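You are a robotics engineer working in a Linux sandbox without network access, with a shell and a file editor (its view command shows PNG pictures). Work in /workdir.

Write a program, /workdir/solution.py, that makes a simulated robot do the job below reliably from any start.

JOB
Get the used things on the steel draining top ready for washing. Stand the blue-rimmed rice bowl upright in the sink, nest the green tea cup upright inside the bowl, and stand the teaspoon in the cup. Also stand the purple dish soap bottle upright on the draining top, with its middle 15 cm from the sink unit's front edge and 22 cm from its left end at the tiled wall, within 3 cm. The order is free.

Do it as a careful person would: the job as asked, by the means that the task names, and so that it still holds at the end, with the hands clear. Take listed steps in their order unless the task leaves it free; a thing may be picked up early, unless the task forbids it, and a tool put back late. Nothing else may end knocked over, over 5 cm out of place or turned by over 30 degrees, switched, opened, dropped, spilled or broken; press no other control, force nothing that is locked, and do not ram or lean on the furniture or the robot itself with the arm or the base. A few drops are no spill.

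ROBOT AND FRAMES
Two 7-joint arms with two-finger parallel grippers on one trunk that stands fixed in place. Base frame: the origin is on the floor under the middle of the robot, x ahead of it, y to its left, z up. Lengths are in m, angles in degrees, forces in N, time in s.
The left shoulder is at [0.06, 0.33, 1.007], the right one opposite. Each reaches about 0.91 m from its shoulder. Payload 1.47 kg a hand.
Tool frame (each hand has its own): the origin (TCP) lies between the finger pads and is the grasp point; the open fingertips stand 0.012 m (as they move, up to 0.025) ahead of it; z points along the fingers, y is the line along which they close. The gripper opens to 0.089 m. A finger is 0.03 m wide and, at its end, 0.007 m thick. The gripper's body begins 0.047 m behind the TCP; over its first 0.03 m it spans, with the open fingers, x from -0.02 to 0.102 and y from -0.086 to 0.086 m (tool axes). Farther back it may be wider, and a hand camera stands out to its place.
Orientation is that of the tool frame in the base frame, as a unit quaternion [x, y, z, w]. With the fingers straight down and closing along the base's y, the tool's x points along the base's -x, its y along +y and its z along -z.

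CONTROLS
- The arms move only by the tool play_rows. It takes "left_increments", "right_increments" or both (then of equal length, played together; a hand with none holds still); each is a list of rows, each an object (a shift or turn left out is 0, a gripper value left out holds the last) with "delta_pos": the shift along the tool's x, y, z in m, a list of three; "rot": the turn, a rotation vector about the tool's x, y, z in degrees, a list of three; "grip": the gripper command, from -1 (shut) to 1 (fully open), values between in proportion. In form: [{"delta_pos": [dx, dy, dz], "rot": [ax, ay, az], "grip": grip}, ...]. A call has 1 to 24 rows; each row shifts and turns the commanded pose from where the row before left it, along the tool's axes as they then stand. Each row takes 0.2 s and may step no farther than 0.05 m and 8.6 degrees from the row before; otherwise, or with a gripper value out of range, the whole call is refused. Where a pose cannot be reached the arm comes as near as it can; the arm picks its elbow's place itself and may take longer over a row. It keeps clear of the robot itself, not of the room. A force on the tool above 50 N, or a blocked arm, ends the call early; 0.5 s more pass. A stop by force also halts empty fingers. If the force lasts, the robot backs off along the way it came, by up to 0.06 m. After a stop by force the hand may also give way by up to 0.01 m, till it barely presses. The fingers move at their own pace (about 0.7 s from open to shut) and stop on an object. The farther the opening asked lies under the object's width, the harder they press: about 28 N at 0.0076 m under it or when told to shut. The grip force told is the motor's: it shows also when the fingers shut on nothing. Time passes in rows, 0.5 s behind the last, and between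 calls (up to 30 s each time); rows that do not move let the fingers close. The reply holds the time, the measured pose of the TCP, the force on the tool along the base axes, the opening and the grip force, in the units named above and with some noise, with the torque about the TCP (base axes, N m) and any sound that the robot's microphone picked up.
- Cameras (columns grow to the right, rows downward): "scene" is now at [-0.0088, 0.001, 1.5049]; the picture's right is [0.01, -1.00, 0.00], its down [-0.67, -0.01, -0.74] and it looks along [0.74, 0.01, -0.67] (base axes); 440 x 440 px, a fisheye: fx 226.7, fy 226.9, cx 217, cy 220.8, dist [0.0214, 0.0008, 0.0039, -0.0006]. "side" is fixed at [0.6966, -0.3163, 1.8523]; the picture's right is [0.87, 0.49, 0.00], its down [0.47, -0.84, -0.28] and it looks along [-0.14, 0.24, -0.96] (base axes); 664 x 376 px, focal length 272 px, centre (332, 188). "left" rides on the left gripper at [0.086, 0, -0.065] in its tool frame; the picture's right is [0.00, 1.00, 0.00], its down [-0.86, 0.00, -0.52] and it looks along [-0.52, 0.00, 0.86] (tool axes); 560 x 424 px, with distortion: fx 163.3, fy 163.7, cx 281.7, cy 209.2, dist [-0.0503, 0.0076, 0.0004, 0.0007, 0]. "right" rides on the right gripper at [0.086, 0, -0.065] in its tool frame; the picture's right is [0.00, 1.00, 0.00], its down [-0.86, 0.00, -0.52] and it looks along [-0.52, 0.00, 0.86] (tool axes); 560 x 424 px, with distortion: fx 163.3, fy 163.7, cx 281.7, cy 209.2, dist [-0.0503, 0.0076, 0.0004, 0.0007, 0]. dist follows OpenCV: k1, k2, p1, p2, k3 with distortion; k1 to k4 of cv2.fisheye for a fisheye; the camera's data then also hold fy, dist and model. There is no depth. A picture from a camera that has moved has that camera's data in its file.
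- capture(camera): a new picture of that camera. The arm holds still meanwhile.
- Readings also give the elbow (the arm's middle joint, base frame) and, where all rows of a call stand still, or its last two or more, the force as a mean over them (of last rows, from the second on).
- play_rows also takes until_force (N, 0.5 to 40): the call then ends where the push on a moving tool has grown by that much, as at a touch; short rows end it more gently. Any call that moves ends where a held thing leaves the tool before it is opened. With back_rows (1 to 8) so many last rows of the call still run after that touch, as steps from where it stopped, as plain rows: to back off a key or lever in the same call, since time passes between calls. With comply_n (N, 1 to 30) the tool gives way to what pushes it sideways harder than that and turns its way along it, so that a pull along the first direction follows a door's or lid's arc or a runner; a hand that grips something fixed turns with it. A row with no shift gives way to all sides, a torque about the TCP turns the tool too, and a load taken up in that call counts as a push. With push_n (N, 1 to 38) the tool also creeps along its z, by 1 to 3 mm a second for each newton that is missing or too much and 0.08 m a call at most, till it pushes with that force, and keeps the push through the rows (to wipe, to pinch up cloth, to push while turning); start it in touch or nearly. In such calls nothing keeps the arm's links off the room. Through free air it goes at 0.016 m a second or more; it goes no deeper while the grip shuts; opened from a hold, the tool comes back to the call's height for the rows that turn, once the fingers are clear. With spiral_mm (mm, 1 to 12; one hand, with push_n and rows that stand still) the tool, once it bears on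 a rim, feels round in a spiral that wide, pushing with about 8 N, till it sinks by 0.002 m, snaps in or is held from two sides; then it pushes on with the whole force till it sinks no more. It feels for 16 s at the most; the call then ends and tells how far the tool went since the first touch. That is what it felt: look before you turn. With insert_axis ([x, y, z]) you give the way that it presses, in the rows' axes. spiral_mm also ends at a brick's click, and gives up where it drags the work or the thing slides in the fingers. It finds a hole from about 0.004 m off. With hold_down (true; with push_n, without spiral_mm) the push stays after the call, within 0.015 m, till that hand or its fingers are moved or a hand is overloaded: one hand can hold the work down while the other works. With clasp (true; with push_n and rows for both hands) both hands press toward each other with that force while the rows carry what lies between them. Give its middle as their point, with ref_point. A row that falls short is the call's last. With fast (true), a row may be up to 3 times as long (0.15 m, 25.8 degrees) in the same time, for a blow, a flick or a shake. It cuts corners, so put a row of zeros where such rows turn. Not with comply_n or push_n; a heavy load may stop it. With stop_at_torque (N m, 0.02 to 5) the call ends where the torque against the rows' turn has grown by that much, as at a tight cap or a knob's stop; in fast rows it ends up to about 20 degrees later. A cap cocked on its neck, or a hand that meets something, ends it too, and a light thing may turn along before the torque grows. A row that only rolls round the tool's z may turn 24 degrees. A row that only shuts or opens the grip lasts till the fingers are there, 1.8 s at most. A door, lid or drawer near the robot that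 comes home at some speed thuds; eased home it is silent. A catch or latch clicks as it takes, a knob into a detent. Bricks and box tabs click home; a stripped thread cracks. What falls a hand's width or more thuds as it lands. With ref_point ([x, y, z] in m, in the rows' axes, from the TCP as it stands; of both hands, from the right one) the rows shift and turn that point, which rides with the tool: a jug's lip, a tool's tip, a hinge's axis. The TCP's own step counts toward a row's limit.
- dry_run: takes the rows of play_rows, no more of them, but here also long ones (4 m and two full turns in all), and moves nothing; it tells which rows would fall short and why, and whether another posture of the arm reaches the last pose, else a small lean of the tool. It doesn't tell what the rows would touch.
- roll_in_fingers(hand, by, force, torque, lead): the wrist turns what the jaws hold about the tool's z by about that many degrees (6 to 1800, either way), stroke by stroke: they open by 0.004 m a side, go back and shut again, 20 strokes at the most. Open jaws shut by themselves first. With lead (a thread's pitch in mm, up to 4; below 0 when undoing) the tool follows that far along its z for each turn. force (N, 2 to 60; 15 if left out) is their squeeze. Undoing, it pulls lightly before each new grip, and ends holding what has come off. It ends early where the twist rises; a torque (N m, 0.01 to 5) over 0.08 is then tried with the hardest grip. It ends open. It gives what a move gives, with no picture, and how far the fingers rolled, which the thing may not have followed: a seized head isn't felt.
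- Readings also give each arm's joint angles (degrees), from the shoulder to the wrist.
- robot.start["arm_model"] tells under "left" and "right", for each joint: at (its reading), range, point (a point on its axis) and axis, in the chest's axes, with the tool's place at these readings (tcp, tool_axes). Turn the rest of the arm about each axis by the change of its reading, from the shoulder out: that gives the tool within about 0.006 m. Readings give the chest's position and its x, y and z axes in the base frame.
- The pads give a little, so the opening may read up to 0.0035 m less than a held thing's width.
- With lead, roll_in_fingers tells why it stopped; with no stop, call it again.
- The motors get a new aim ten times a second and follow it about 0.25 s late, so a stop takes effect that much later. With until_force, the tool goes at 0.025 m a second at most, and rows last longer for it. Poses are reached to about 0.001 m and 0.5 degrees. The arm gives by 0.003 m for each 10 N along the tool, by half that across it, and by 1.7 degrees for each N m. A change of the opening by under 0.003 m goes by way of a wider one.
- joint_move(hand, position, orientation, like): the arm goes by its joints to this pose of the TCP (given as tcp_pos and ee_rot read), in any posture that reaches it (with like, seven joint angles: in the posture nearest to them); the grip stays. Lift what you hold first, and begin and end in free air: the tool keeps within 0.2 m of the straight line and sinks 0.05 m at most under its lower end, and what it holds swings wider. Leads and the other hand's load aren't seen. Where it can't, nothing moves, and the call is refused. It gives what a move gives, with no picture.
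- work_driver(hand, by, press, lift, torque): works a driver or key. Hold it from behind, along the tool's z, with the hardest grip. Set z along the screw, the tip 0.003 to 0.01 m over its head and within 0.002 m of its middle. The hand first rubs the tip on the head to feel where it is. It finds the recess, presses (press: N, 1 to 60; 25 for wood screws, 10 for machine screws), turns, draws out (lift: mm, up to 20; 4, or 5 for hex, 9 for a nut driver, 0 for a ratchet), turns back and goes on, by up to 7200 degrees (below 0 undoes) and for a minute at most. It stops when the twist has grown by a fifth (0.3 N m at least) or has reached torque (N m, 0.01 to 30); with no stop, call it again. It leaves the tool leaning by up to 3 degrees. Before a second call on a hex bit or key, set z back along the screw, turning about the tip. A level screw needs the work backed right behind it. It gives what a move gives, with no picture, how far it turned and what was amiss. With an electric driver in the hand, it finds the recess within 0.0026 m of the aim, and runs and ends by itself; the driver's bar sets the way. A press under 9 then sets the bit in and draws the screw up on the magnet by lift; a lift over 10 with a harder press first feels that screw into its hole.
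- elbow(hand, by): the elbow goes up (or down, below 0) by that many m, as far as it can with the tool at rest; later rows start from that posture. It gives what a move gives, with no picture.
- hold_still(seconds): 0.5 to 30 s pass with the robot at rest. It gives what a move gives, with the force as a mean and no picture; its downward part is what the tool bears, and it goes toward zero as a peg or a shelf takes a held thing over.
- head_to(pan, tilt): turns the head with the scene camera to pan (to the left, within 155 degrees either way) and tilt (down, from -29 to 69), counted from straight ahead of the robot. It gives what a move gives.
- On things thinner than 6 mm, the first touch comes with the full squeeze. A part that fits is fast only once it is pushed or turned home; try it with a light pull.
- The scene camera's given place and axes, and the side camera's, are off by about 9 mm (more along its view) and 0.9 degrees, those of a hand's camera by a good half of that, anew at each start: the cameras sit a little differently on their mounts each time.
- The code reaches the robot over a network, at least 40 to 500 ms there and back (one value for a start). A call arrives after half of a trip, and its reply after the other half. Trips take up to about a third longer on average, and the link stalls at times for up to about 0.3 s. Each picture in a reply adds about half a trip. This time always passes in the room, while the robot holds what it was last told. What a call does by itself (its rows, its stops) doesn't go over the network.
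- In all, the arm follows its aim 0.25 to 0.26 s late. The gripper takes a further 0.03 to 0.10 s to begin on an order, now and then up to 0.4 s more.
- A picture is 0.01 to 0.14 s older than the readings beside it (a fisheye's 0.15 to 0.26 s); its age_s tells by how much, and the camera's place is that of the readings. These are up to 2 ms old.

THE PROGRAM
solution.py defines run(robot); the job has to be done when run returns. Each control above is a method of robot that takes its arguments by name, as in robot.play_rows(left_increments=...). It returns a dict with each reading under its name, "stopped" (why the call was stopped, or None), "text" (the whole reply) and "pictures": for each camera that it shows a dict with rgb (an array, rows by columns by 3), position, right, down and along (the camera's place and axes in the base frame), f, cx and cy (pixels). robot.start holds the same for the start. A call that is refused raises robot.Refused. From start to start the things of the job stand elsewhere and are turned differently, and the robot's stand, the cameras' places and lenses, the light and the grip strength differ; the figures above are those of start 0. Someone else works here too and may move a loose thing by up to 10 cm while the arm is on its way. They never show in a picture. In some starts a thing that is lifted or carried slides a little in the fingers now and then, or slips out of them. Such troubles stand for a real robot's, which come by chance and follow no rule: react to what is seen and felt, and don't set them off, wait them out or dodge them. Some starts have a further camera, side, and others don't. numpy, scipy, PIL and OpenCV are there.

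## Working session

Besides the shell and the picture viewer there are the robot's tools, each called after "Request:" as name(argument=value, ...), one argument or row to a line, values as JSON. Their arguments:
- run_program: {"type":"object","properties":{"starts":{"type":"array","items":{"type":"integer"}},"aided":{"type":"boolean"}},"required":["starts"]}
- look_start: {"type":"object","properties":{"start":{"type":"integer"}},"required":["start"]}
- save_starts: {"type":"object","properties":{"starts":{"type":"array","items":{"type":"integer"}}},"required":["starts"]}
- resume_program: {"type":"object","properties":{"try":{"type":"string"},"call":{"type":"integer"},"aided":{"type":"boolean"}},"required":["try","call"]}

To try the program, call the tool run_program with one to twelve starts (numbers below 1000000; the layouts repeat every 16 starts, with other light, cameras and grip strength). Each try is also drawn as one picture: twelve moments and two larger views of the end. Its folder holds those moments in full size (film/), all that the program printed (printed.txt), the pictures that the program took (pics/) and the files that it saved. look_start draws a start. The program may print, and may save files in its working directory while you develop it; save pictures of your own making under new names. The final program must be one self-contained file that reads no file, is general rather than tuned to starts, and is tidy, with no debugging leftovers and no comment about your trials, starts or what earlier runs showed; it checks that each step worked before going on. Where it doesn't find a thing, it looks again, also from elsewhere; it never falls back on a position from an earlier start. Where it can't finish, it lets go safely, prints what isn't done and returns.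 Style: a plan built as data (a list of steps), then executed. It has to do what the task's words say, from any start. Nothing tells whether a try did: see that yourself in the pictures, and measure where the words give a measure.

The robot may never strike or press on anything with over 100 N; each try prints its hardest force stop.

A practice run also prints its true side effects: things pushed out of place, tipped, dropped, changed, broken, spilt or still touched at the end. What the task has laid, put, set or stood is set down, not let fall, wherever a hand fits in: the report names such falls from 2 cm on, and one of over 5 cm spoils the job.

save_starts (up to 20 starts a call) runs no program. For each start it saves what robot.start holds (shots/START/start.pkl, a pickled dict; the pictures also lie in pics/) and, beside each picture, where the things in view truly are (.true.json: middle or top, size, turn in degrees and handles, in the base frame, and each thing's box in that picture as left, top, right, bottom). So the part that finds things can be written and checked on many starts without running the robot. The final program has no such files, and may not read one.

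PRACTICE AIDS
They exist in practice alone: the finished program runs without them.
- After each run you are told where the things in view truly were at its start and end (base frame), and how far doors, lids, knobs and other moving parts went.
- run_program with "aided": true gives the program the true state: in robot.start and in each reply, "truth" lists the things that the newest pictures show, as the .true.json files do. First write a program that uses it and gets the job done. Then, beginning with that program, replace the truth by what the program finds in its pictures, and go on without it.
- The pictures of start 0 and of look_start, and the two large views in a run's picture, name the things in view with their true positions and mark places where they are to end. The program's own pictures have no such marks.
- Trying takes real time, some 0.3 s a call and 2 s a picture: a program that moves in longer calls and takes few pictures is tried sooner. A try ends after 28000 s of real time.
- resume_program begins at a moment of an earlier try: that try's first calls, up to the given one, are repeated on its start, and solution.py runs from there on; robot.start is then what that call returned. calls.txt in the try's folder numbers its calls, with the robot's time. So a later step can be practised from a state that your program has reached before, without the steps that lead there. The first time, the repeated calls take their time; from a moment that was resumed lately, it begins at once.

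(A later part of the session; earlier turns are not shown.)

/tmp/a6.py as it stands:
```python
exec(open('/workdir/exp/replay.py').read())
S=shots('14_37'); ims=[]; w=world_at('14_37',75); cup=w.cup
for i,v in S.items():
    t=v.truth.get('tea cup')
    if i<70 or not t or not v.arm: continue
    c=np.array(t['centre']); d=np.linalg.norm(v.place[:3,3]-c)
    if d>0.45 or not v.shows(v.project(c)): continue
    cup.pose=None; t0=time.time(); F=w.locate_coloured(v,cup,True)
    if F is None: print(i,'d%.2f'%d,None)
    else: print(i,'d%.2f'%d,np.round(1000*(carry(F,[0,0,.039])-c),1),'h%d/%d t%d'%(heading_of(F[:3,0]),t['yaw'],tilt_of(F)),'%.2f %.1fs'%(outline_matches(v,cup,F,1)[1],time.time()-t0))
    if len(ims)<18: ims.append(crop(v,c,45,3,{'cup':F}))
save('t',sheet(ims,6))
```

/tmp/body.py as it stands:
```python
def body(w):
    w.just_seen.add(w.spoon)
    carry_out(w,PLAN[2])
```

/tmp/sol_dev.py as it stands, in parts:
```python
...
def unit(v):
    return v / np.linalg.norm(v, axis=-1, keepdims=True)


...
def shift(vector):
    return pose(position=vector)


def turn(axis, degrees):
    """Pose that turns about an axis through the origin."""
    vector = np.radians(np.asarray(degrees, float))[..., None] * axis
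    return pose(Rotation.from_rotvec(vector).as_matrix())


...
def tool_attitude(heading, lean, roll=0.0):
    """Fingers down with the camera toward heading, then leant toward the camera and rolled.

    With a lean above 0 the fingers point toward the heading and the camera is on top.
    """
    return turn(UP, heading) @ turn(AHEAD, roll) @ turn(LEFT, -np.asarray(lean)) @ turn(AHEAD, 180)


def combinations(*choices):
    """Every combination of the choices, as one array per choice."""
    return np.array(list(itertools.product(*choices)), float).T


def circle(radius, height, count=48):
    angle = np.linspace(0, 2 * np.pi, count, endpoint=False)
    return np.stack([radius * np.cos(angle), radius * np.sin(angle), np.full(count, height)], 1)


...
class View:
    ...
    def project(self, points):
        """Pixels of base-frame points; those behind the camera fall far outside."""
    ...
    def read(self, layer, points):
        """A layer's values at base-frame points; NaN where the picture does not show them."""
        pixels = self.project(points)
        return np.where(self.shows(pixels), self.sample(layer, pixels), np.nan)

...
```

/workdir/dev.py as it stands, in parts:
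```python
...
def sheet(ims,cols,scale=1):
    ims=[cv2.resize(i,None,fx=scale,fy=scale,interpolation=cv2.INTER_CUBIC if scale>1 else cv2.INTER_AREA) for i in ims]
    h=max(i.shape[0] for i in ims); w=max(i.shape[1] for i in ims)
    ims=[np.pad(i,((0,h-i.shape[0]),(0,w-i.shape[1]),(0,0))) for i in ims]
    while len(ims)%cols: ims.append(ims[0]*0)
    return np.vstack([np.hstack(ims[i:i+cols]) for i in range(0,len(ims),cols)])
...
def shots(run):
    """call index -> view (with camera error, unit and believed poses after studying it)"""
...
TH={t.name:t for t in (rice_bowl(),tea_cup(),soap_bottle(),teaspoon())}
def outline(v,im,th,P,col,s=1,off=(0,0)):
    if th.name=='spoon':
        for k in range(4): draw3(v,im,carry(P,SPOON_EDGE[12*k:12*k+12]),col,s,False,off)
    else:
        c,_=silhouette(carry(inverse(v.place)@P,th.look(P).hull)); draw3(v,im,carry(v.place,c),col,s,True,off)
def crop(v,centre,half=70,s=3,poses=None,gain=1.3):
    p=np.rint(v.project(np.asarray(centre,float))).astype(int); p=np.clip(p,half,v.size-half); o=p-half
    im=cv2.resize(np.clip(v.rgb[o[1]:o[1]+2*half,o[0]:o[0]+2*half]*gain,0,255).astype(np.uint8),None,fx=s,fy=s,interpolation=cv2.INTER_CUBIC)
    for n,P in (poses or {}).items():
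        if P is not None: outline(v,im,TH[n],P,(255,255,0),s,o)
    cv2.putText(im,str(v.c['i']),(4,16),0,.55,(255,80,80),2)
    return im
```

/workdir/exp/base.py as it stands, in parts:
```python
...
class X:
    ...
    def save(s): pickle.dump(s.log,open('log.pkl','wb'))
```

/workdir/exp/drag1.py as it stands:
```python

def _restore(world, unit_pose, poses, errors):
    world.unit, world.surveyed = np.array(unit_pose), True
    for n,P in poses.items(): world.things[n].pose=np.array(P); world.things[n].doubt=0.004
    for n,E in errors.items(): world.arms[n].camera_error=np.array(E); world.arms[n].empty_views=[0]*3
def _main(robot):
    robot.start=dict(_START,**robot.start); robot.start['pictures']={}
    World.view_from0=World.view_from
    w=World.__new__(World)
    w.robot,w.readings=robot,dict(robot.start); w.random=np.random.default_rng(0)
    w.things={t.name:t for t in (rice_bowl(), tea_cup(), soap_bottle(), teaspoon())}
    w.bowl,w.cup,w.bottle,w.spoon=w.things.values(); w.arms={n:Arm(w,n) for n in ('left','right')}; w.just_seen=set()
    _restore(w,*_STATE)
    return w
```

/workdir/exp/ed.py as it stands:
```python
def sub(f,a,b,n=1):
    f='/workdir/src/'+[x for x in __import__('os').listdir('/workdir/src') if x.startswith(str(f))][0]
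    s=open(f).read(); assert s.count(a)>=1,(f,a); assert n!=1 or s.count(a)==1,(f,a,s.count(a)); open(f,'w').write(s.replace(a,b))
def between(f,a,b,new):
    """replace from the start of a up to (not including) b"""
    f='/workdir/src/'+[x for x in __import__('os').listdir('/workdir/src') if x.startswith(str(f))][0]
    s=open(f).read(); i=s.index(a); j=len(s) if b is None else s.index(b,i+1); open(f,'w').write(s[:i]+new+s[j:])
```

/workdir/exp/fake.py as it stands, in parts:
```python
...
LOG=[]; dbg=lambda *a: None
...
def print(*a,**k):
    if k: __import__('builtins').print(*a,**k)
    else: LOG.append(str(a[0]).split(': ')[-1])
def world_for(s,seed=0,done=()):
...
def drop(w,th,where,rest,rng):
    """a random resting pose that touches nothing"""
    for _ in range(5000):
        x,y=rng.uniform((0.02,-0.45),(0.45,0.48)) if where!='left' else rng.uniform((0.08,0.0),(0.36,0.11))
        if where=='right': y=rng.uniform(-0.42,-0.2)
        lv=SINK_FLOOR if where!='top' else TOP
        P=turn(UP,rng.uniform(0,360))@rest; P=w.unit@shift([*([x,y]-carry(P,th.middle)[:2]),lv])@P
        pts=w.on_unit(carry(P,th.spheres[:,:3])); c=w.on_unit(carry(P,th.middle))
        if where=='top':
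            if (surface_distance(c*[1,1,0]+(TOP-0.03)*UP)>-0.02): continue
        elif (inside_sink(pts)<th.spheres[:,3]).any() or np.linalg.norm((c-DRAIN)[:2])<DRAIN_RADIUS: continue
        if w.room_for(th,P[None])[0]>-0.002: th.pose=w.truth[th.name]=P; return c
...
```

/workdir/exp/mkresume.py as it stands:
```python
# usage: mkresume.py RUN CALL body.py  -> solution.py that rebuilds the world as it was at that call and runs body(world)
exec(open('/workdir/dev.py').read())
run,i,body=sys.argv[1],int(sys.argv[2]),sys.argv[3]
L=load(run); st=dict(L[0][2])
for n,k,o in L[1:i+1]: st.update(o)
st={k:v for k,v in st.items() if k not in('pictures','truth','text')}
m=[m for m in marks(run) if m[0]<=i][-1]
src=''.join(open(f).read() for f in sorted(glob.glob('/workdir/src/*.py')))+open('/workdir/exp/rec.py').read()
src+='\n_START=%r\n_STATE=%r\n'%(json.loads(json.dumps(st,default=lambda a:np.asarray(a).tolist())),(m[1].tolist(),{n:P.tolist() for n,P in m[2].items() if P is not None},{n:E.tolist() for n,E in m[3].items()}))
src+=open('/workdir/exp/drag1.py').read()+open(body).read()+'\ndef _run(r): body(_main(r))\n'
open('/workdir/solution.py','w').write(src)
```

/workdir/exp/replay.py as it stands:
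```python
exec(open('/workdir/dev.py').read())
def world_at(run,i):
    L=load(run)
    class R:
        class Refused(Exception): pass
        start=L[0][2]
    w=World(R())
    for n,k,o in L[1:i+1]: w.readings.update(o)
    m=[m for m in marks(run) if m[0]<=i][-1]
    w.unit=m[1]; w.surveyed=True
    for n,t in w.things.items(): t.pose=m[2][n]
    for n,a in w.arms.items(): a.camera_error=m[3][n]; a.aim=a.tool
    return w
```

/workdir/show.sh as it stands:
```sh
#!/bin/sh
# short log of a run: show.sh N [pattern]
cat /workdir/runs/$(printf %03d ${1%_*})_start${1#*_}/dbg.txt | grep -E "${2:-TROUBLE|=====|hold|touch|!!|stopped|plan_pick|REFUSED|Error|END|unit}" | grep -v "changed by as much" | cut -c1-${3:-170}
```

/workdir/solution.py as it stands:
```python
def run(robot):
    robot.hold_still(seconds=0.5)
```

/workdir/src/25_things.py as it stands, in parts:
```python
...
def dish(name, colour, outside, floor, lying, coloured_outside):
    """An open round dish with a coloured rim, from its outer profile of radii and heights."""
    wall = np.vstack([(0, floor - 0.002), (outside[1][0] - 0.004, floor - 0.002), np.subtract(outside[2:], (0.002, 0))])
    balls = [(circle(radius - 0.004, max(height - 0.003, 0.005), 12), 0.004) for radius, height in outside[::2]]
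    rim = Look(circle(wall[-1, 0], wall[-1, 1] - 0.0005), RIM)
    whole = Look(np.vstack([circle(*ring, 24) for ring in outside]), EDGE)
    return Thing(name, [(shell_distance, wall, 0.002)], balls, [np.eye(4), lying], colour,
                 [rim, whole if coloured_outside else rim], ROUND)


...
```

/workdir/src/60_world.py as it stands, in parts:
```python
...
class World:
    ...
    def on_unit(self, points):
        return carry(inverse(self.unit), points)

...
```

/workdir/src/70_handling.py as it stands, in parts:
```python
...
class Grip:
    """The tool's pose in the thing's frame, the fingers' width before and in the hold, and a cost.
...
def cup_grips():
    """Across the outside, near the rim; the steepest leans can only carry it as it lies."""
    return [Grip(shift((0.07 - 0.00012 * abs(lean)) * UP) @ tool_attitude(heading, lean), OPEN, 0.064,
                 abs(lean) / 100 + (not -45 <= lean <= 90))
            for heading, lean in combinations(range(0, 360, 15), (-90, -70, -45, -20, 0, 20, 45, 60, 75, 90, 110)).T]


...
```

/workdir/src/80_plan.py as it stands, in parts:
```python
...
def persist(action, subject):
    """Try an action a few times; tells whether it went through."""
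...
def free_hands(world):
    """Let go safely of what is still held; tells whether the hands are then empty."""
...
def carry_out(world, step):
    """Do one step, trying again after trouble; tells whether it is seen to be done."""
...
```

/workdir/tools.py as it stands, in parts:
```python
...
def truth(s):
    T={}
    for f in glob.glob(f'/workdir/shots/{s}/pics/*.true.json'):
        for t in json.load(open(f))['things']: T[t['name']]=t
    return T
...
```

View /workdir/pics/t.png

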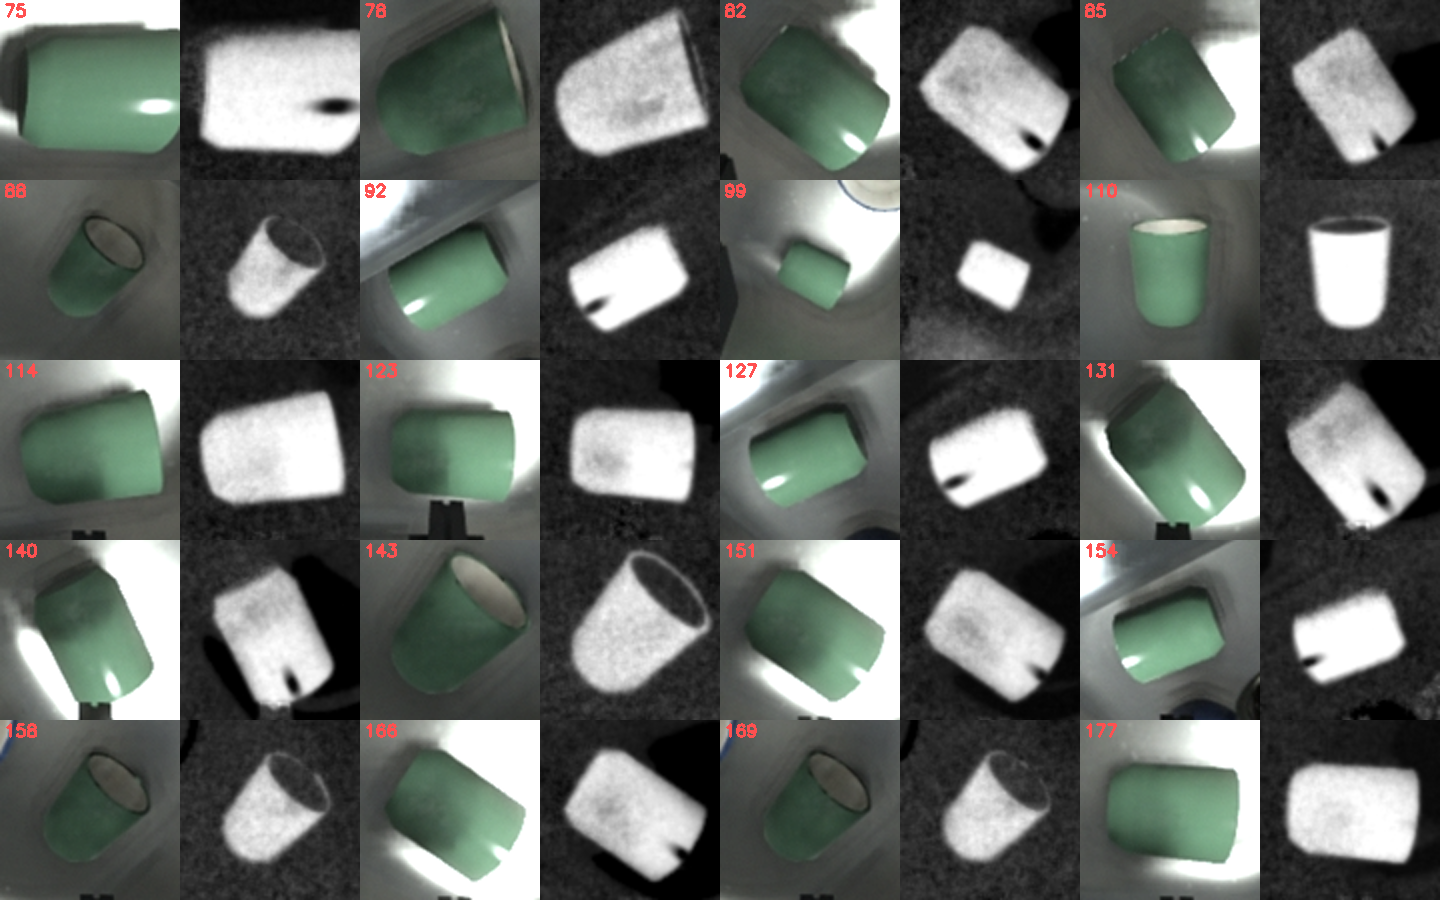

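```bash
cd /workdir && sed -i 's/not v.shows(v.project(c))/not v.shows(v.project(c[None]))[0]/' /tmp/a6.py && python /tmp/a6.py | paste - - | column -t -s$'\t'
```

```text
bash: column: command not found
```

```bash
cd /workdir && python /tmp/a6.py | paste - -
```

```text
75 d0.22 [1.1 2.5 0.1] h-86/-89 t85 0.96 0.4s	78 d0.22 [4.9 2.4 0.1] h-87/-89 t85 0.80 0.4s
82 d0.21 [0.9 0.6 0.1] h-89/-89 t85 0.82 0.4s	85 d0.24 [0.5 0.3 0.1] h-86/-89 t85 0.76 0.5s
88 d0.30 None	92 d0.27 [-0.6 -5.   0.1] h-88/-89 t85 0.82 0.5s
99 d0.43 [-1.5  1.8  0.1] h-88/-89 t85 0.94 0.4s	110 d0.28 [5.7 0.7 0.1] h-86/-89 t85 0.74 0.4s
114 d0.21 [0.6 1.5 0.1] h-88/-89 t85 0.72 0.5s	123 d0.23 None
127 d0.27 [-0.3 -4.9  0.1] h-92/-93 t85 0.88 0.4s	131 d0.21 [-0.5  1.   0.1] h-92/-93 t85 1.00 0.4s
140 d0.23 [-0.3  0.8  0.1] h-95/-95 t85 0.83 0.4s	143 d0.22 [-1.7  0.7  0.1] h-93/-95 t85 0.72 0.7s
151 d0.23 [1.7 0.8 0.1] h-93/-95 t85 0.90 0.4s	154 d0.28 [ 0.  -5.9  0.1] h-92/-95 t85 0.81 0.5s
158 d0.28 None	166 d0.23 [1.7 0.8 0.1] h-93/-95 t85 0.88 0.4s
169 d0.28 None	177 d0.22 [1.  1.6 0.1] h-93/-95 t85 0.90 0.4s
185 d0.23 [1.  1.1 0.1] h-93/-95 t85 0.88 0.4s	193 d0.23 [1.2 1.2 0.1] h-92/-95 t85 0.93 0.4s
201 d0.23 [1.8 1.7 0.1] h-91/-95 t85 0.93 0.4s	250 d0.22 [1.6 0.5 0.1] h-90/-95 t85 0.85 0.4s
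253 d0.28 None	260 d0.23 [0.8 1.5 0.1] h-94/-95 t85 0.85 0.4s
268 d0.23 [1.1 1.2 0.1] h-94/-95 t85 0.89 0.4s	275 d0.23 [1.4 0.9 0.1] h-91/-95 t85 0.88 0.4s
278 d0.28 [-0.1 -5.2  0.1] h-93/-95 t85 0.82 0.4s	282 d0.28 None
289 d0.23 [1.1 1.3 0.1] h-94/-95 t85 0.90 0.4s	296 d0.23 [1.5 0.7 0.1] h-94/-95 t85 0.86 0.4s
303 d0.23 [1.1 1.1 0.1] h-93/-95 t85 0.90 0.4s	310 d0.22 [1.6 1.  0.1] h-93/-95 t85 0.88 0.4s
313 d0.28 [-0.  -5.8  0.1] h-93/-95 t85 0.80 0.4s	317 d0.28 None
325 d0.23 [1.2 1.  0.1] h-94/-95 t85 0.89 0.4s	332 d0.23 [1.5 1.1 0.1] h-93/-95 t85 0.88 0.4s
335 d0.28 [-0.3 -5.2  0.1] h-93/-95 t85 0.81 0.7s	339 d0.28 None
346 d0.23 [1.4 1.3 0.1] h-95/-95 t85 0.85 0.5s	
```

View /workdir/pics/t.png

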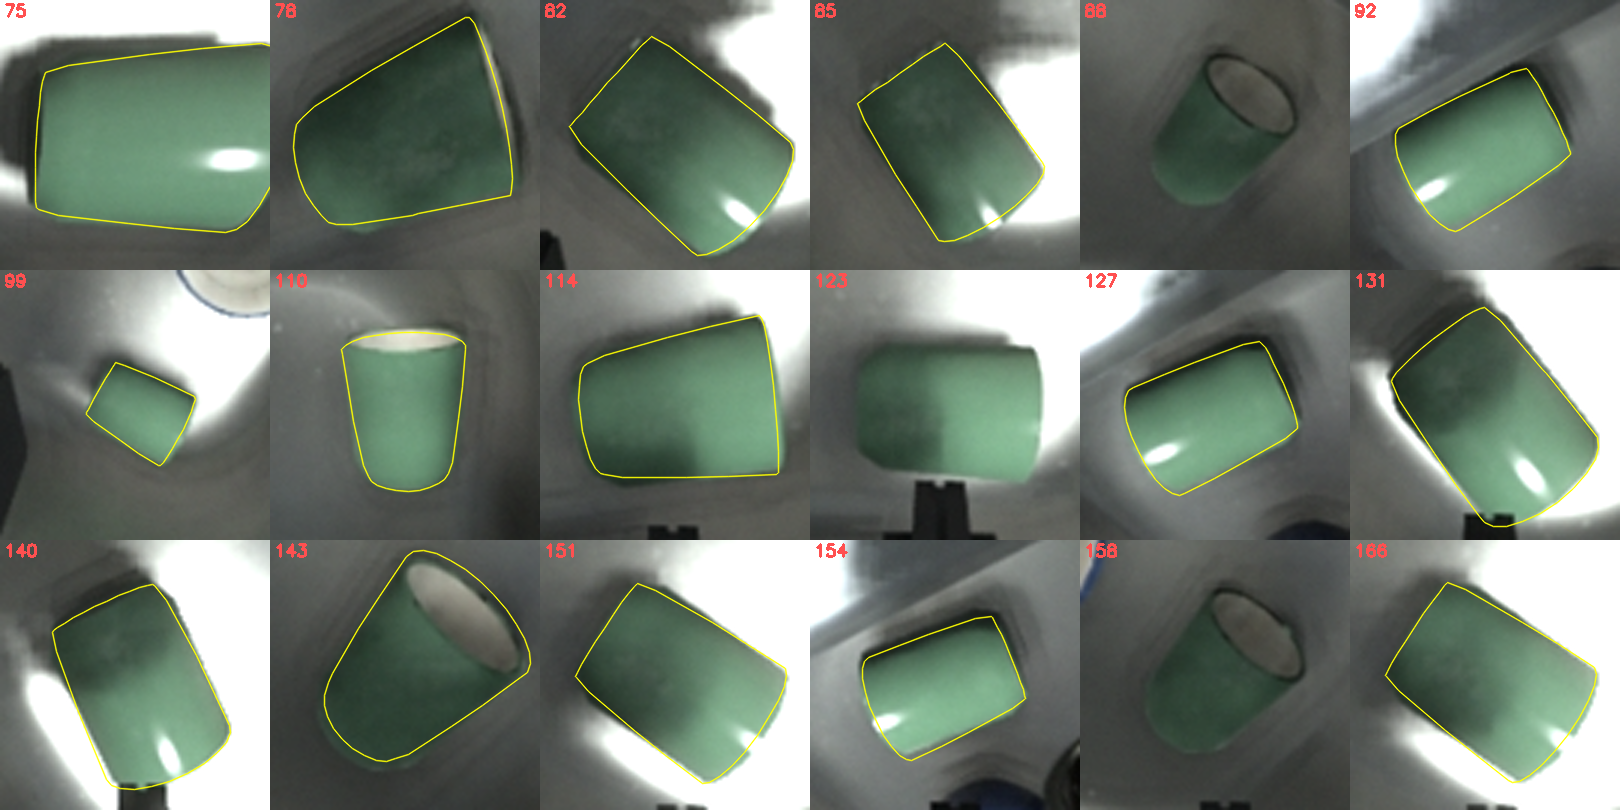

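```bash
cd /workdir && python - <<'E'
exec(open('/workdir/exp/ed.py').read())
sub(25,"whole = Look(np.vstack([circle(*ring, 24) for ring in outside]), EDGE)","whole = Look(np.vstack([circle(radius + 0.0005, height, 24) for radius, height in [(0.02, 0), *outside]]), EDGE)")
E
python /tmp/a6.py | head -20 | paste - -
cat > /tmp/b1.py <<'E'
def body(w):
    for st in PLAN[1:3]:
        print(st.aim, free_hands(w) and carry_out(w,st))
    for a in w.arms.values(): persist(park,a)
E
python exp/mkresume.py 14_37 75 /tmp/b1.py; sed -n 70,80p runs/014_start37/calls.txt
```

```text
75 d0.22 [-0.3  2.4  0.1] h-84/-89 t85 0.80 0.5s	78 d0.22 [4.1 2.6 0.1] h-87/-89 t85 0.84 0.5s
82 d0.21 [-1.3  0.8  0.1] h-88/-89 t85 0.90 0.4s	85 d0.24 [-1.7  0.4  0.1] h-85/-89 t85 0.76 0.4s
88 d0.30 None	92 d0.27 [-2.5 -4.8  0.1] h-92/-89 t85 0.80 0.4s
99 d0.43 [-3.4  2.   0.1] h-86/-89 t85 0.99 0.4s	110 d0.28 [4.7 0.6 0.1] h-87/-89 t85 0.75 0.4s
114 d0.21 [0.  1.5 0.1] h-87/-89 t85 0.91 0.4s	123 d0.23 [0.2 1.6 0.1] h-93/-93 t85 0.82 0.4s
127 d0.27 [-1.8 -5.1  0.1] h-96/-93 t85 0.79 0.5s	131 d0.21 [-1.2  1.3  0.1] h-93/-93 t85 0.79 0.6s
140 d0.23 [-2.4  1.3  0.1] h-95/-95 t85 0.77 0.7s	143 d0.22 [-0.8  1.1  0.1] h-92/-95 t85 0.80 0.6s
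151 d0.23 [-0.3  1.3  0.1] h-94/-95 t85 0.84 0.5s	154 d0.28 [-2.  -5.8  0.1] h-97/-95 t85 0.78 0.4s
158 d0.28 None	166 d0.23 [-0.5  0.7  0.1] h-90/-95 t85 0.82 0.4s
169 d0.28 None	177 d0.22 [-0.1  1.9  0.1] h-93/-95 t85 0.90 0.4s
70 144.9 s play_rows
71 146.5 s play_rows
72 149.1 s joint_move
73 151.0 s joint_move
74 152.2 s hold_still
75 152.3 s capture
76 154.7 s joint_move
77 155.9 s hold_still
78 156.1 s capture
79 165.3 s play_rows
80 167.1 s joint_move
```

Request:
resume_program(
  try="014_start37",
  call=75,
  aided=true,
)

```text
start 37: the program ran to its end; ended at 527 s after 210 calls; force stops 0; side effects: bench cup tipped; bench spoon is still touched; picture: runs/020_start37/film.png
truly, at the start (base frame, m): used rice bowl middle [0.413, 0.213, 0.831], turned 153.0 degrees; sink bowl top [0.54, -0.146, 0.64], turned -90.0 degrees; tea cup middle [0.557, 0.181, 0.839], turned -175.0 degrees; teaspoon middle [0.578, 0.281, 0.802], turned -3.0 degrees; dish soap bottle middle [0.691, -0.459, 0.894], turned 0.0 degrees; draining top top [0.5, 0.32, 0.8], turned -90.0 degrees; heater outlet lever middle [0.602, -0.124, 0.94], turned to 0.0 degrees (shut 0.0, open 70.0); heater outlet hose middle [0.661, -0.022, 0.988], turned to 0.0 degrees (shut 0.0, open 40.0); heater ignition button middle [0.688, 0.05, 1.093], slid to -0.0 (shut 0.0, open 0.005); heater temperature dial middle [0.703, 0.05, 1.093], turned to 100.0 degrees (shut 0.0, open 200.0); heater capacity slider middle [0.732, 0.083, 1.018], slid to 0.032 (shut 0.0, open 0.032); net sponge middle [0.464, -0.472, 1.163], turned -85.0 degrees; heater water valve middle [0.795, -0.131, 1.049], turned to 180.0 degrees (shut 0.0, open 180.0); cold tap spout middle [0.721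, -0.235, 0.922], turned to 0.0 degrees (shut 0.0, open 100.0); cold tap handle middle [0.795, -0.185, 1.042], turned to 0.0 degrees (shut 0.0, open 150.0); microfibre cloth middle [0.673, 0.334, 1.404], its own corners [[0.601, 0.297, 1.324], [0.741, 0.356, 1.332], [0.74, 0.372, 1.337], [0.594, 0.318, 1.341]], 9% lying open
truly, at the end (base frame, m): used rice bowl middle [0.468, -0.097, 0.671], turned 172.0 degrees; sink bowl top [0.54, -0.146, 0.64], turned -90.0 degrees; tea cup middle [0.483, 0.052, 0.67], turned -96.0 degrees; teaspoon middle [0.209, 0.316, 1.214], turned 60.0 degrees; dish soap bottle middle [0.691, -0.459, 0.894], turned 0.0 degrees; draining top top [0.5, 0.32, 0.8], turned -90.0 degrees; net sponge middle [0.464, -0.472, 1.163], turned -85.0 degrees
truly, parts that move: heater outlet lever turns from 0 (shut) to 70 (open) degrees: 0 at the start, 0 to 0 on the way, 0 at the end; heater outlet hose turns from 0 (shut) to 40 (open) degrees: 0 at the start, 0 to 0 on the way, 0 at the end; heater ignition button slides from 0 (shut) to 5 (open) mm: -0 at the start, -0 to -0 on the way, -0 at the end; heater temperature dial turns from 0 (shut) to 200 (open) degrees: 100 at the start, 100 to 100 on the way, 100 at the end; heater capacity slider slides from 0 (shut) to 32 (open) mm: 32 at the start, 32 to 32 on the way, 32 at the end; heater water valve turns from 0 (shut) to 180 (open) degrees: 180 at the start, 180 to 180 on the way, 180 at the end; cold tap spout turns from 0 (shut) to 100 (open) degrees: 0 at the start, 0 to 0 on the way, 0 at the end; cold tap handle turns from 0 (shut) to 150 (open) degrees: 0 at the start, 0 to 0 on the way, 0 at the end
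nest the cup in the bowl: no clear way to take the cup
nest the cup in the bowl: no clear way to take the cup
nest the cup in the bowl: no clear way to take the cup
nest the cup in the bowl: no clear way to take the cup
nest the cup in the bowl: no clear way to take the cup
nest the cup in the bowl: no clear way to take the cup
nest the cup in the bowl: no clear way to take the cup
nest the cup in the bowl: no clear way to take the cup
nest the cup in the bowl: no clear way to take the cup
nest the cup in the bowl False
stand the spoon in the cup: the left arm did not arrive: stopped in row 1 (left hand): the held thing left the tool; the commanded pose is now the measured one
stand the spoon in the cup: the spoon met something above its place
stand the spoon in the cup: no clear way to carry the spoon
stand the spoon in the cup: the spoon met something above its place
stand the spoon in the cup: the spoon met something above its place
stand the spoon in the cup: the spoon met something above its place
stand the spoon in the cup: no clear way to carry the spoon
stand the spoon in the cup: no clear way to carry the spoon
stand the spoon in the cup: no clear way to carry the spoon
stand the spoon in the cup: no clear way to carry the spoon
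stand the spoon in the cup False
```

```bash
cd /workdir && ./show.sh 20_37 "TROUBLE|plan_pick|  cup|draw_out|=====" | head -34
```

```text
[  3  154.7]       cup [0.5085, 0.079, 0.667] h-84 t86 d4.7 err [-0.2, 2.3, 0.1] true yaw -89.0 tilt 88
[  3  154.7] plan_pick left cup 0.0s None
[  3  154.7] plan_pick left cup 0.0s None
[  7  160.6]       cup [0.5091, 0.0753, 0.667] h-89 t86 d4.4 err [0.2, 1.6, 0.1] true yaw -89.0 tilt 88
[ 13  175.6] draw_out ok True
[ 16  178.3]       cup [0.5263, 0.0495, 0.667] h-93 t86 d4.7 err [-0.5, 1.8, 0.1] true yaw -96.0 tilt 88
[ 16  178.3] plan_pick left cup 0.0s None
[ 16  178.3] plan_pick left cup 0.0s None
[ 16  178.3] draw_out ok False
[ 17  182.8] plan_pick right cup 0.0s None
[ 17  182.8] plan_pick right cup 0.0s None
[ 17  182.8] draw_out ok False
[ 20  187.4]       cup [0.5277, 0.0502, 0.667] h-92 t86 d4.6 err [0.9, 1.9, 0.1] true yaw -96.0 tilt 88
[ 20  187.4] plan_pick left cup 0.0s None
[ 20  187.4] plan_pick left cup 0.0s None
[ 20  187.4] draw_out ok False
[ 21  191.1] plan_pick right cup 0.0s None
[ 21  191.1] plan_pick right cup 0.0s None
[ 21  191.1] draw_out ok False
[ 24  195.5]       cup [0.5267, 0.0486, 0.667] h-94 t86 d4.6 err [-0.1, 1.9, 0.1] true yaw -96.0 tilt 88
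[ 24  195.5] plan_pick left cup 0.0s None
[ 24  195.5] plan_pick left cup 0.0s None
[ 24  195.5] draw_out ok False
[ 25  199.1] plan_pick right cup 0.1s None
[ 25  199.1] plan_pick right cup 0.0s None
[ 25  199.1] draw_out ok False
[ 28  203.8]       cup [0.5265, 0.049, 0.667] h-94 t86 d4.6 err [-0.3, 1.9, 0.1] true yaw -96.0 tilt 88
[ 28  203.8] plan_pick left cup 0.0s None
[ 28  203.8] plan_pick left cup 0.0s None
[ 28  203.8] draw_out ok False
[ 29  207.7] plan_pick right cup 0.0s None
[ 29  207.7] plan_pick right cup 0.0s None
[ 29  207.7] draw_out ok False
[ 32  212.2]       cup [0.5246, 0.0492, 0.667] h-93 t86 d4.6 err [-2.2, 1.7, 0.1] true yaw -96.0 tilt 88
```

```bash
cd /workdir && python - <<'E'
exec(open('/workdir/exp/ed.py').read())
between(70,'def cup_grips','def bottle_grips','''def cup_grips():
    """Across the outside near the rim or, just to carry it as it lies, from rim to foot."""
    across = [Grip(shift((0.07 - 0.00012 * abs(lean)) * UP) @ tool_attitude(heading, lean), OPEN - 0.01 * (abs(lean) > 60),
                   0.064, abs(lean) / 100 + (not -45 <= lean <= 90))
              for heading, lean in combinations(range(0, 360, 10), (-90, -70, -45, -20, 0, 20, 45, 60, 75, 90, 110)).T]
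    along = [Grip(turn(UP, round_by) @ shift([0.012, 0, CUP_RIM[1] / 2]) @ turn(LEFT, 90) @ tool_attitude(side, 0), OPEN,
                  CUP_RIM[1], 2)
             for round_by, side in combinations(range(0, 360, 10), (90, 270)).T]
    return across + along


''')
E
sed -i "s/if where!='left' else rng.uniform((0.08,0.0),(0.36,0.11))/if where!='left' else rng.uniform((0.08,0.03),(0.36,0.11))/" exp/fake.py
cat > /tmp/a7.py <<'E'
exec(open('/workdir/exp/fake.py').read().split("if __name__")[0])
g=cup_grips()[-1]; print(g.tool,flush=True)
for y in (0.075,0.05):
  for h in (-90,90):
    w=world_for(5,0,['bowl']); w.cup.pose=w.truth['cup']=w.unit@shift([0.19,y,SINK_FLOOR])@turn(UP,h)@shift([0,0.039,0])@w.cup.rests[1]
    print(y,h,w.on_unit(w.cup.centre),carry_out(w,PLAN[1]),LOG,flush=True)
E
export OMP_NUM_THREADS=1 OPENBLAS_NUM_THREADS=1
(timeout 570 python exp/fake.py cup left 1 10 22 > /tmp/f1.txt 2>&1 &  timeout 570 python /tmp/a7.py > /tmp/f2.txt 2>&1; wait); cat /tmp/f2.txt /tmp/f1.txt | sed 's/pick /p/g; s/tilt/t/g; s/  */ /g' | cut -c1-290
```

```text
Traceback (most recent call last):
 File "/tmp/a7.py", line 1, in <module>
 exec(open('/workdir/exp/fake.py').read().split("if __name__")[0])
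 ~~~~^^^^^^^^^^^^^^^^^^^^^^^^^^^^^^^^^^^^^^^^^^^^^^^^^^^^^^^^^^^^^
 File "<string>", line 2
 exec(open('/workdir/exp/offline.py').read().split("
 ^
SyntaxError: unterminated string literal (detected at line 2)
OK 10 cup left 1 10 [0.348 0.047] ax-151 26s | draw [-0.089 -0.021] ; pl h-151 t 10 w0.064 5.5 ; set [0.21 0.25 0.84] t0 ; pl h 59 t 0 w0.064 1.2 ; set [ 0.17 -0.1 0.69] t0
OK 11 cup left 1 11 [0.254 0.06 ] ax94 28s | draw [-0.009 -0.034] ; pl h 4 t 4 w0.078 6.0 ; set [0.15 0.25 0.83] t85 ; pl h 2 t 14 w0.064 3.0 ; set [0.15 0.25 0.84] t0 ; pl h 49 t 0 w0.064 1.3 ; set [ 0.17 -0.1 0.69] t0
OK 12 cup left 1 12 [0.13 0.058] ax-7 21s | draw [ 0.062 -0.021] ; pl h -7 t 10 w0.064 4.4 ; set [0.21 0.25 0.84] t0 ; pl h 49 t 0 w0.064 1.3 ; set [ 0.17 -0.1 0.69] t0
OK 13 cup left 1 13 [0.153 0.036] ax-109 21s | pl h-109 t 10 w0.064 5.6 ; set [0.15 0.25 0.83] t85 ; pl h 0 t 20 w0.064 3.9 ; set [0.21 0.25 0.84] t0 ; pl h 49 t 0 w0.064 1.4 ; set [ 0.17 -0.1 0.69] t0
OK 14 cup left 1 14 [0.313 0.059] ax162 31s | draw [-0.076 -0.015] ; pl h 162 t 10 w0.064 6.3 ; set [0.21 0.25 0.83] t85 ; pl h -30 t 20 w0.064 4.0 ; set [0.15 0.25 0.84] t0 ; pl h 69 t 0 w0.064 1.4 ; set [ 0.17 -0.1 0.69] t0
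OK 15 cup left 1 15 [0.281 0.058] ax74 22s | draw [-0.015 -0.036] ; pl h -16 t 10 w0.078 5.8 ; set [0.15 0.25 0.83] t85 ; pl h 0 t 20 w0.064 3.9 ; set [0.21 0.25 0.84] t0 ; pl h 39 t 0 w0.064 1.4 ; set [ 0.17 -0.1 0.69] t0
OK 0 cup left 1 16 [0.239 0.064] ax-56 29s | draw [ 0.009 -0.034] ; pl h -56 t 10 w0.064 6.1 ; set [0.15 0.25 0.83] t85 ; pl h 2 t 14 w0.064 3.0 ; set [0.15 0.25 0.84] t0 ; pl h 39 t 0 w0.064 1.4 ; set [ 0.17 -0.1 0.69] t0
OK 1 cup left 1 17 [0.317 0.043] ax110 35s | draw [-0.039 0.012] ; draw [-0.016 -0.013] ; pl h 19 t 10 w0.078 6.3 ; set [0.09 0.25 0.83] t85 ; pl h-162 t 44 w0.064 3.1 ; set [ 0.17 -0.1 0.69] t0
OK 2 cup left 1 18 [0.338 0.04 ] ax45 19s | draw [-0.075 -0.025] ; pl h 45 t 4 w0.064 6.4 ; set [0.09 0.25 0.83] t85 ; pl h-162 t 44 w0.064 3.6 ; set [ 0.17 -0.1 0.69] t0
OK 3 cup left 1 19 [0.299 0.073] ax22 19s | draw [-0.062 -0.031] ; pl h 22 t 10 w0.064 5.0 ; set [0.21 0.25 0.84] t0 ; pl h 49 t 0 w0.064 1.1 ; set [ 0.17 -0.1 0.69] t0
OK 4 cup left 1 20 [0.158 0.067] ax-46 27s | draw [ 0.054 -0.042] ; pl h -46 t 10 w0.064 5.3 ; set [0.15 0.25 0.83] t85 ; pl h 0 t 20 w0.064 3.9 ; set [0.15 0.25 0.84] t0 ; pl h 49 t 0 w0.064 1.1 ; set [ 0.17 -0.1 0.69] t0
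OK 5 cup left 1 21 [0.299 0.078] ax165 43s | draw [-0.078 -0.016] ; draw [-0.015 -0.016] ; pl h-104 t 4 w0.078 6.2 ; set [0.15 0.25 0.83] t85 ; pl h -30 t 20 w0.064 4.2 ; set [0.15 0.25 0.83] t85 ; pl h 0 t 20 w0.064 3.9 ; set [0.15 0.25 0.84] t0 ; pl h 79 t 0 w0.064 1.1 
```

```bash
cd /workdir && cat > /tmp/b1.py <<'E'
def body(w):
    for st in PLAN[1:2]:
        print(st.aim, free_hands(w) and carry_out(w,st))
    free_hands(w)
    for a in w.arms.values(): persist(park,a)
E
python exp/mkresume.py 14_37 75 /tmp/b1.py
```

```text
(no output)
```

Request:
resume_program(
  try="014_start37",
  call=75,
  aided=true,
)

```text
start 37: the program ran to its end; ended at 495 s after 192 calls; force stops 0; side effects: none; picture: runs/021_start37/film.png
truly, at the start (base frame, m): used rice bowl middle [0.413, 0.213, 0.831], turned 153.0 degrees; sink bowl top [0.54, -0.146, 0.64], turned -90.0 degrees; tea cup middle [0.557, 0.181, 0.839], turned -175.0 degrees; teaspoon middle [0.578, 0.281, 0.802], turned -3.0 degrees; dish soap bottle middle [0.691, -0.459, 0.894], turned 0.0 degrees; draining top top [0.5, 0.32, 0.8], turned -90.0 degrees; heater outlet lever middle [0.602, -0.124, 0.94], turned to 0.0 degrees (shut 0.0, open 70.0); heater outlet hose middle [0.661, -0.022, 0.988], turned to 0.0 degrees (shut 0.0, open 40.0); heater ignition button middle [0.688, 0.05, 1.093], slid to -0.0 (shut 0.0, open 0.005); heater temperature dial middle [0.703, 0.05, 1.093], turned to 100.0 degrees (shut 0.0, open 200.0); heater capacity slider middle [0.732, 0.083, 1.018], slid to 0.032 (shut 0.0, open 0.032); net sponge middle [0.464, -0.472, 1.163], turned -85.0 degrees; heater water valve middle [0.795, -0.131, 1.049], turned to 180.0 degrees (shut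 0.0, open 180.0); cold tap spout middle [0.721, -0.235, 0.922], turned to 0.0 degrees (shut 0.0, open 100.0); cold tap handle middle [0.795, -0.185, 1.042], turned to 0.0 degrees (shut 0.0, open 150.0); microfibre cloth middle [0.673, 0.334, 1.404], its own corners [[0.601, 0.297, 1.324], [0.741, 0.356, 1.332], [0.74, 0.372, 1.337], [0.594, 0.318, 1.341]], 9% lying open
truly, at the end (base frame, m): used rice bowl middle [0.468, -0.097, 0.671], turned 172.0 degrees; sink bowl top [0.54, -0.146, 0.64], turned -90.0 degrees; tea cup middle [0.47, -0.096, 0.687], turned 68.0 degrees; teaspoon middle [0.578, 0.281, 0.802], turned -3.0 degrees; dish soap bottle middle [0.691, -0.459, 0.894], turned 0.0 degrees; draining top top [0.5, 0.32, 0.8], turned -90.0 degrees; net sponge middle [0.464, -0.472, 1.163], turned -85.0 degrees
truly, parts that move: heater outlet lever turns from 0 (shut) to 70 (open) degrees: 0 at the start, 0 to 0 on the way, 0 at the end; heater outlet hose turns from 0 (shut) to 40 (open) degrees: 0 at the start, 0 to 0 on the way, 0 at the end; heater ignition button slides from 0 (shut) to 5 (open) mm: -0 at the start, -0 to -0 on the way, -0 at the end; heater temperature dial turns from 0 (shut) to 200 (open) degrees: 100 at the start, 100 to 100 on the way, 100 at the end; heater capacity slider slides from 0 (shut) to 32 (open) mm: 32 at the start, 32 to 32 on the way, 32 at the end; heater water valve turns from 0 (shut) to 180 (open) degrees: 180 at the start, 180 to 180 on the way, 180 at the end; cold tap spout turns from 0 (shut) to 100 (open) degrees: 0 at the start, 0 to 0 on the way, 0 at the end; cold tap handle turns from 0 (shut) to 150 (open) degrees: 0 at the start, 0 to 0 on the way, 0 at the end
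nest the cup in the bowl: the cup has slid in the fingers
nest the cup in the bowl: the cup has slid in the fingers
nest the cup in the bowl: the cup has slid in the fingers
nest the cup in the bowl True
```

```bash
cd /workdir && ./show.sh 21_37 "TROUBLE|plan_pick|  cup|draw_out|=====|hold|touch|feel|!!" 150 | head -70
```

```text
[  3  154.7]       cup [0.5088, 0.0799, 0.667] h-83 t86 d4.6 err [0.2, 2.4, 0.1] true yaw -89.0 tilt 88
[  3  154.7] plan_pick left cup 0.9s None
[  3  154.7] plan_pick left cup 9.9s ('grip 2.00 all 6.08 w 0.078', '[0.4711, 0.0755, 0.682] h-83 t175', [8.0, 28.0, 22.0, 121.0, -13.0, 37.0, -44.0])
[  7  171.1]       cup [0.5085, 0.0774, 0.667] h-85 t86 d4.5 err [-0.3, 1.4, 0.1] true yaw -89.0 tilt 88
[  9  176.6] feel False left [-0.2, -0.9, 0.8] [0.0, -0.1, -0.4]
[ 10  178.8] feel True left [0.5, -0.1, -4.4] [0.6, 0.7, 0.7]
[ 13  186.0] draw_out ok True
[ 16  188.4]       cup [0.5198, 0.0606, 0.667] h-83 t86 d4.8 err [-0.8, 2.3, 0.1] true yaw -84.0 tilt 88
[ 16  188.4] plan_pick left cup 0.6s None
[ 16  188.4] plan_pick left cup 6.1s ('grip 2.00 all 5.99 w 0.078', '[0.4821, 0.0564, 0.682] h-83 t175', [6.0, 32.0, 26.0, 116.0, -17.0, 40.0, -41.0])
[ 20  198.9]       cup [0.5198, 0.0609, 0.667] h-83 t86 d4.4 err [-0.8, 2.2, 0.1] true yaw -84.0 tilt 88
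[ 22  204.3] feel False left [-0.5, 0.4, -0.3] [-0.8, -0.6, 0.1]
[ 23  206.4] feel True left [0.8, 0.6, -5.8] [-0.6, -0.5, -0.8]
[ 26  213.7] draw_out ok True
[ 29  216.3]       cup [0.5504, 0.0495, 0.667] h-85 t86 d4.7 err [-0.4, 2.4, 0.1] true yaw -86.0 tilt 88
[ 29  216.3] plan_pick left cup 0.6s None
[ 29  216.3] plan_pick left cup 6.1s ('grip 2.00 all 5.99 w 0.078', '[0.5124, 0.0486, 0.6818] h-84 t169', [4.0, 33.0, 24.0, 116.0, -3.0, 33.0, -58.0])
[ 29  216.3] draw_out ok False
[ 33  227.5]       cup [0.5515, 0.0486, 0.667] h-86 t86 d3.6 err [0.6, 2.5, 0.1] true yaw -86.0 tilt 88
[ 35  233.8] feel False left [-0.4, -0.7, 0.2] [0.6, 0.5, 0.2]
[ 41  239.5]       cup [0.5528, 0.0457, 0.6844] h-93 t96 dinf err [0.0, 1.9, -0.8] true yaw -87.0 tilt 88
[ 41  239.5] hold cup 0.76 open 0.0794 in grip [2.2, 1.5, -1.1] [-9.8, 6.3, -15.0]
[ 48  258.2]       cup [0.4164, 0.2693, 0.8404] h59 t86 dinf err [0.9, -6.4, -6.6] true yaw 55.0 tilt 80
[ 48  258.2] hold cup 0.74 open 0.0794 in grip [5.7, 7.8, -4.6] [-9.7, 6.6, -16.6]
[ 50  262.7] feel True left [-0.2, 0.7, -23.7] [-0.1, 0.3, -0.1]
[ 50  262.7]    touch True -0.0013
[ 55  268.2]       cup [0.4173, 0.2795, 0.827] h69 t86 d4.5 err [-1.3, -0.2, 0.1] true yaw 63.0 tilt 88
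[ 55  268.2] plan_pick left cup 0.5s None
[ 55  268.2] plan_pick left cup 3.2s ('grip 0.90 all 4.17 w 0.064', '[0.4725, 0.2587, 0.8316] h-20 t160', [-4.0, -9.0, 25.0, 141.0, -23.0, 46.0, 17.0]
[ 55  268.2] draw_out ok False
[ 59  276.5]       cup [0.4192, 0.2791, 0.827] h69 t86 d3.9 err [0.5, -0.6, 0.1] true yaw 63.0 tilt 88
[ 61  282.1] feel False left [0.1, 0.1, -0.3] [-0.4, -0.4, -0.1]
[ 67  287.7]       cup [0.4176, 0.281, 0.8354] h69 t86 dinf err [-1.0, 0.4, -2.0] true yaw 63.0 tilt 88
[ 67  287.7] hold cup 0.74 open 0.0626 in grip [-2.1, 3.8, 2.3] [-0.7, -0.2, -0.1]
[ 72  294.1]       cup [0.408, 0.2556, 0.8521] h87 t82 dinf err [-1.4, 1.1, -2.3] true yaw 82.0 tilt 88
[ 72  294.1] hold cup 0.71 open 0.0626 in grip [-1.7, 2.4, 3.2] [3.1, 1.9, 0.0]
[ 74  298.0] feel False left [0.4, -0.4, 0.0] [-0.1, 0.5, -1.0]
[ 76  299.1]       cup [0.4082, 0.2526, 0.847] h92 t92 dinf err [-0.9, 1.0, -2.4] true yaw 95.0 tilt 91
[ 76  299.1] hold cup 0.62 open 0.0626 in grip [-2.5, 4.5, 1.8] [-3.6, -0.8, 0.1]
[ 78  304.4] feel True left [0.3, -0.2, -24.4] [-0.9, 0.6, -0.5]
[ 78  304.4]    touch True -0.0006
[ 83  310.2]       cup [0.4073, 0.2529, 0.827] h89 t86 d4.6 err [-3.8, -1.1, 0.1] true yaw 83.0 tilt 88
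[ 83  310.2] plan_pick left cup 0.7s None
[ 83  310.2] plan_pick left cup 3.2s ('grip 0.90 all 3.89 w 0.064', '[0.4664, 0.2529, 0.8316] h0 t160', [-2.0, -3.0, 25.0, 133.0, -23.0, 56.0, 38.0])
[ 83  310.2] draw_out ok False
[ 87  318.4]       cup [0.4117, 0.2541, 0.827] h88 t86 d3.9 err [0.6, -0.6, 0.1] true yaw 83.0 tilt 88
[ 89  324.4] feel False left [-0.4, -0.2, -0.8] [0.0, 0.5, 0.9]
[ 95  330.1]       cup [0.4061, 0.2544, 0.8279] h91 t85 dinf err [-5.1, 1.8, -9.5] true yaw 84.0 tilt 88
[ 95  330.1] hold cup 0.74 open 0.0625 in grip [-3.7, 9.4, 7.2] [1.0, -3.0, -0.4]
[ 96  333.4] feel True left [-1.5, -0.6, -1.2] [-1.2, -0.5, -0.9]
[ 98  336.3] set_down TROUBLE Trouble the cup has slid in the fingers
[101  339.1]       cup [0.4081, 0.2535, 0.827] h90 t86 d4.5 err [-3.0, -1.4, 0.1] true yaw 84.0 tilt 88
[101  339.1] plan_pick left cup 0.5s None
[101  339.1] plan_pick left cup 2.4s ('grip 0.90 all 3.97 w 0.064', '[0.4671, 0.2536, 0.8316] h0 t160', [-6.0, -3.0, 29.0, 133.0, -23.0, 56.0, 38.0])
[101  339.1] draw_out ok False
[105  346.2]       cup [0.4122, 0.255, 0.827] h89 t86 d3.9 err [1.0, -0.5, 0.1] true yaw 84.0 tilt 88
[107  352.9] feel True left [0.8, -1.5, 0.2] [-0.1, 0.4, 0.9]
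[113  358.5]       cup [0.4076, 0.2553, 0.8348] h90 t91 dinf err [-2.4, 0.6, -5.9] true yaw 85.0 tilt 88
[113  358.5] hold cup 0.71 open 0.0627 in grip [-2.0, 8.9, 3.9] [-5.7, -1.2, -0.3]
[114  360.9] feel True left [-1.7, 1.0, -5.0] [0.3, -0.7, 0.2]
[116  363.9] set_down TROUBLE Trouble the cup has slid in the fingers
[119  366.8]       cup [0.4146, 0.2552, 0.827] h90 t86 d4.6 err [0.5, -1.2, 0.1] true yaw 84.0 tilt 88
[119  366.8] plan_pick left cup 0.5s None
[119  366.8] plan_pick left cup 2.3s ('grip 0.90 all 3.83 w 0.064', '[0.4736, 0.2561, 0.8316] h0 t160', [2.0, -1.0, 21.0, 131.0, -24.0, 57.0, 39.0])
[119  366.8] draw_out ok False
[123  374.0]       cup [0.4151, 0.2574, 0.827] h89 t86 d3.9 err [1.0, -0.2, 0.1] true yaw 84.0 tilt 88
[125  380.5] feel False left [-0.4, 0.1, 0.2] [-0.5, 0.3, 1.7]
[131  386.3]       cup [0.4098, 0.2599, 0.8327] h89 t89 dinf err [-3.3, 0.9, -6.3] true yaw 84.0 tilt 88
[131  386.3] hold cup 0.70 open 0.0628 in grip [-3.0, 8.5, 4.9] [-3.1, -0.7, -0.1]
[132  389.9] feel True left [-0.6, 0.3, -1.6] [-0.9, -0.6, 0.1]
```

```bash
cd /workdir && cat > /tmp/a8.py <<'E'
exec(open('/workdir/dev.py').read())
S=shots('21_37'); ims=[]
for i in (41,48,67,76,95,113,131,87):
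    v=S[i]; t=v.truth['tea cup']; c=np.array(t['centre'])
    P=shift(c)@turn(UP,t['yaw'])@turn(AHEAD,t['tilt'])@shift([0,0,-.039])
    im=crop(v,c,105,2,{'cup':v.poses['cup']}); p=np.rint(v.project(c)).astype(int); o=np.clip(p,105,v.size-105)-105
    outline(v,im,TH['cup'],P,(255,0,0),2,o); ims.append(im)
save('t',sheet(ims,4))
E
python /tmp/a8.py
```

```text
(no output)
```

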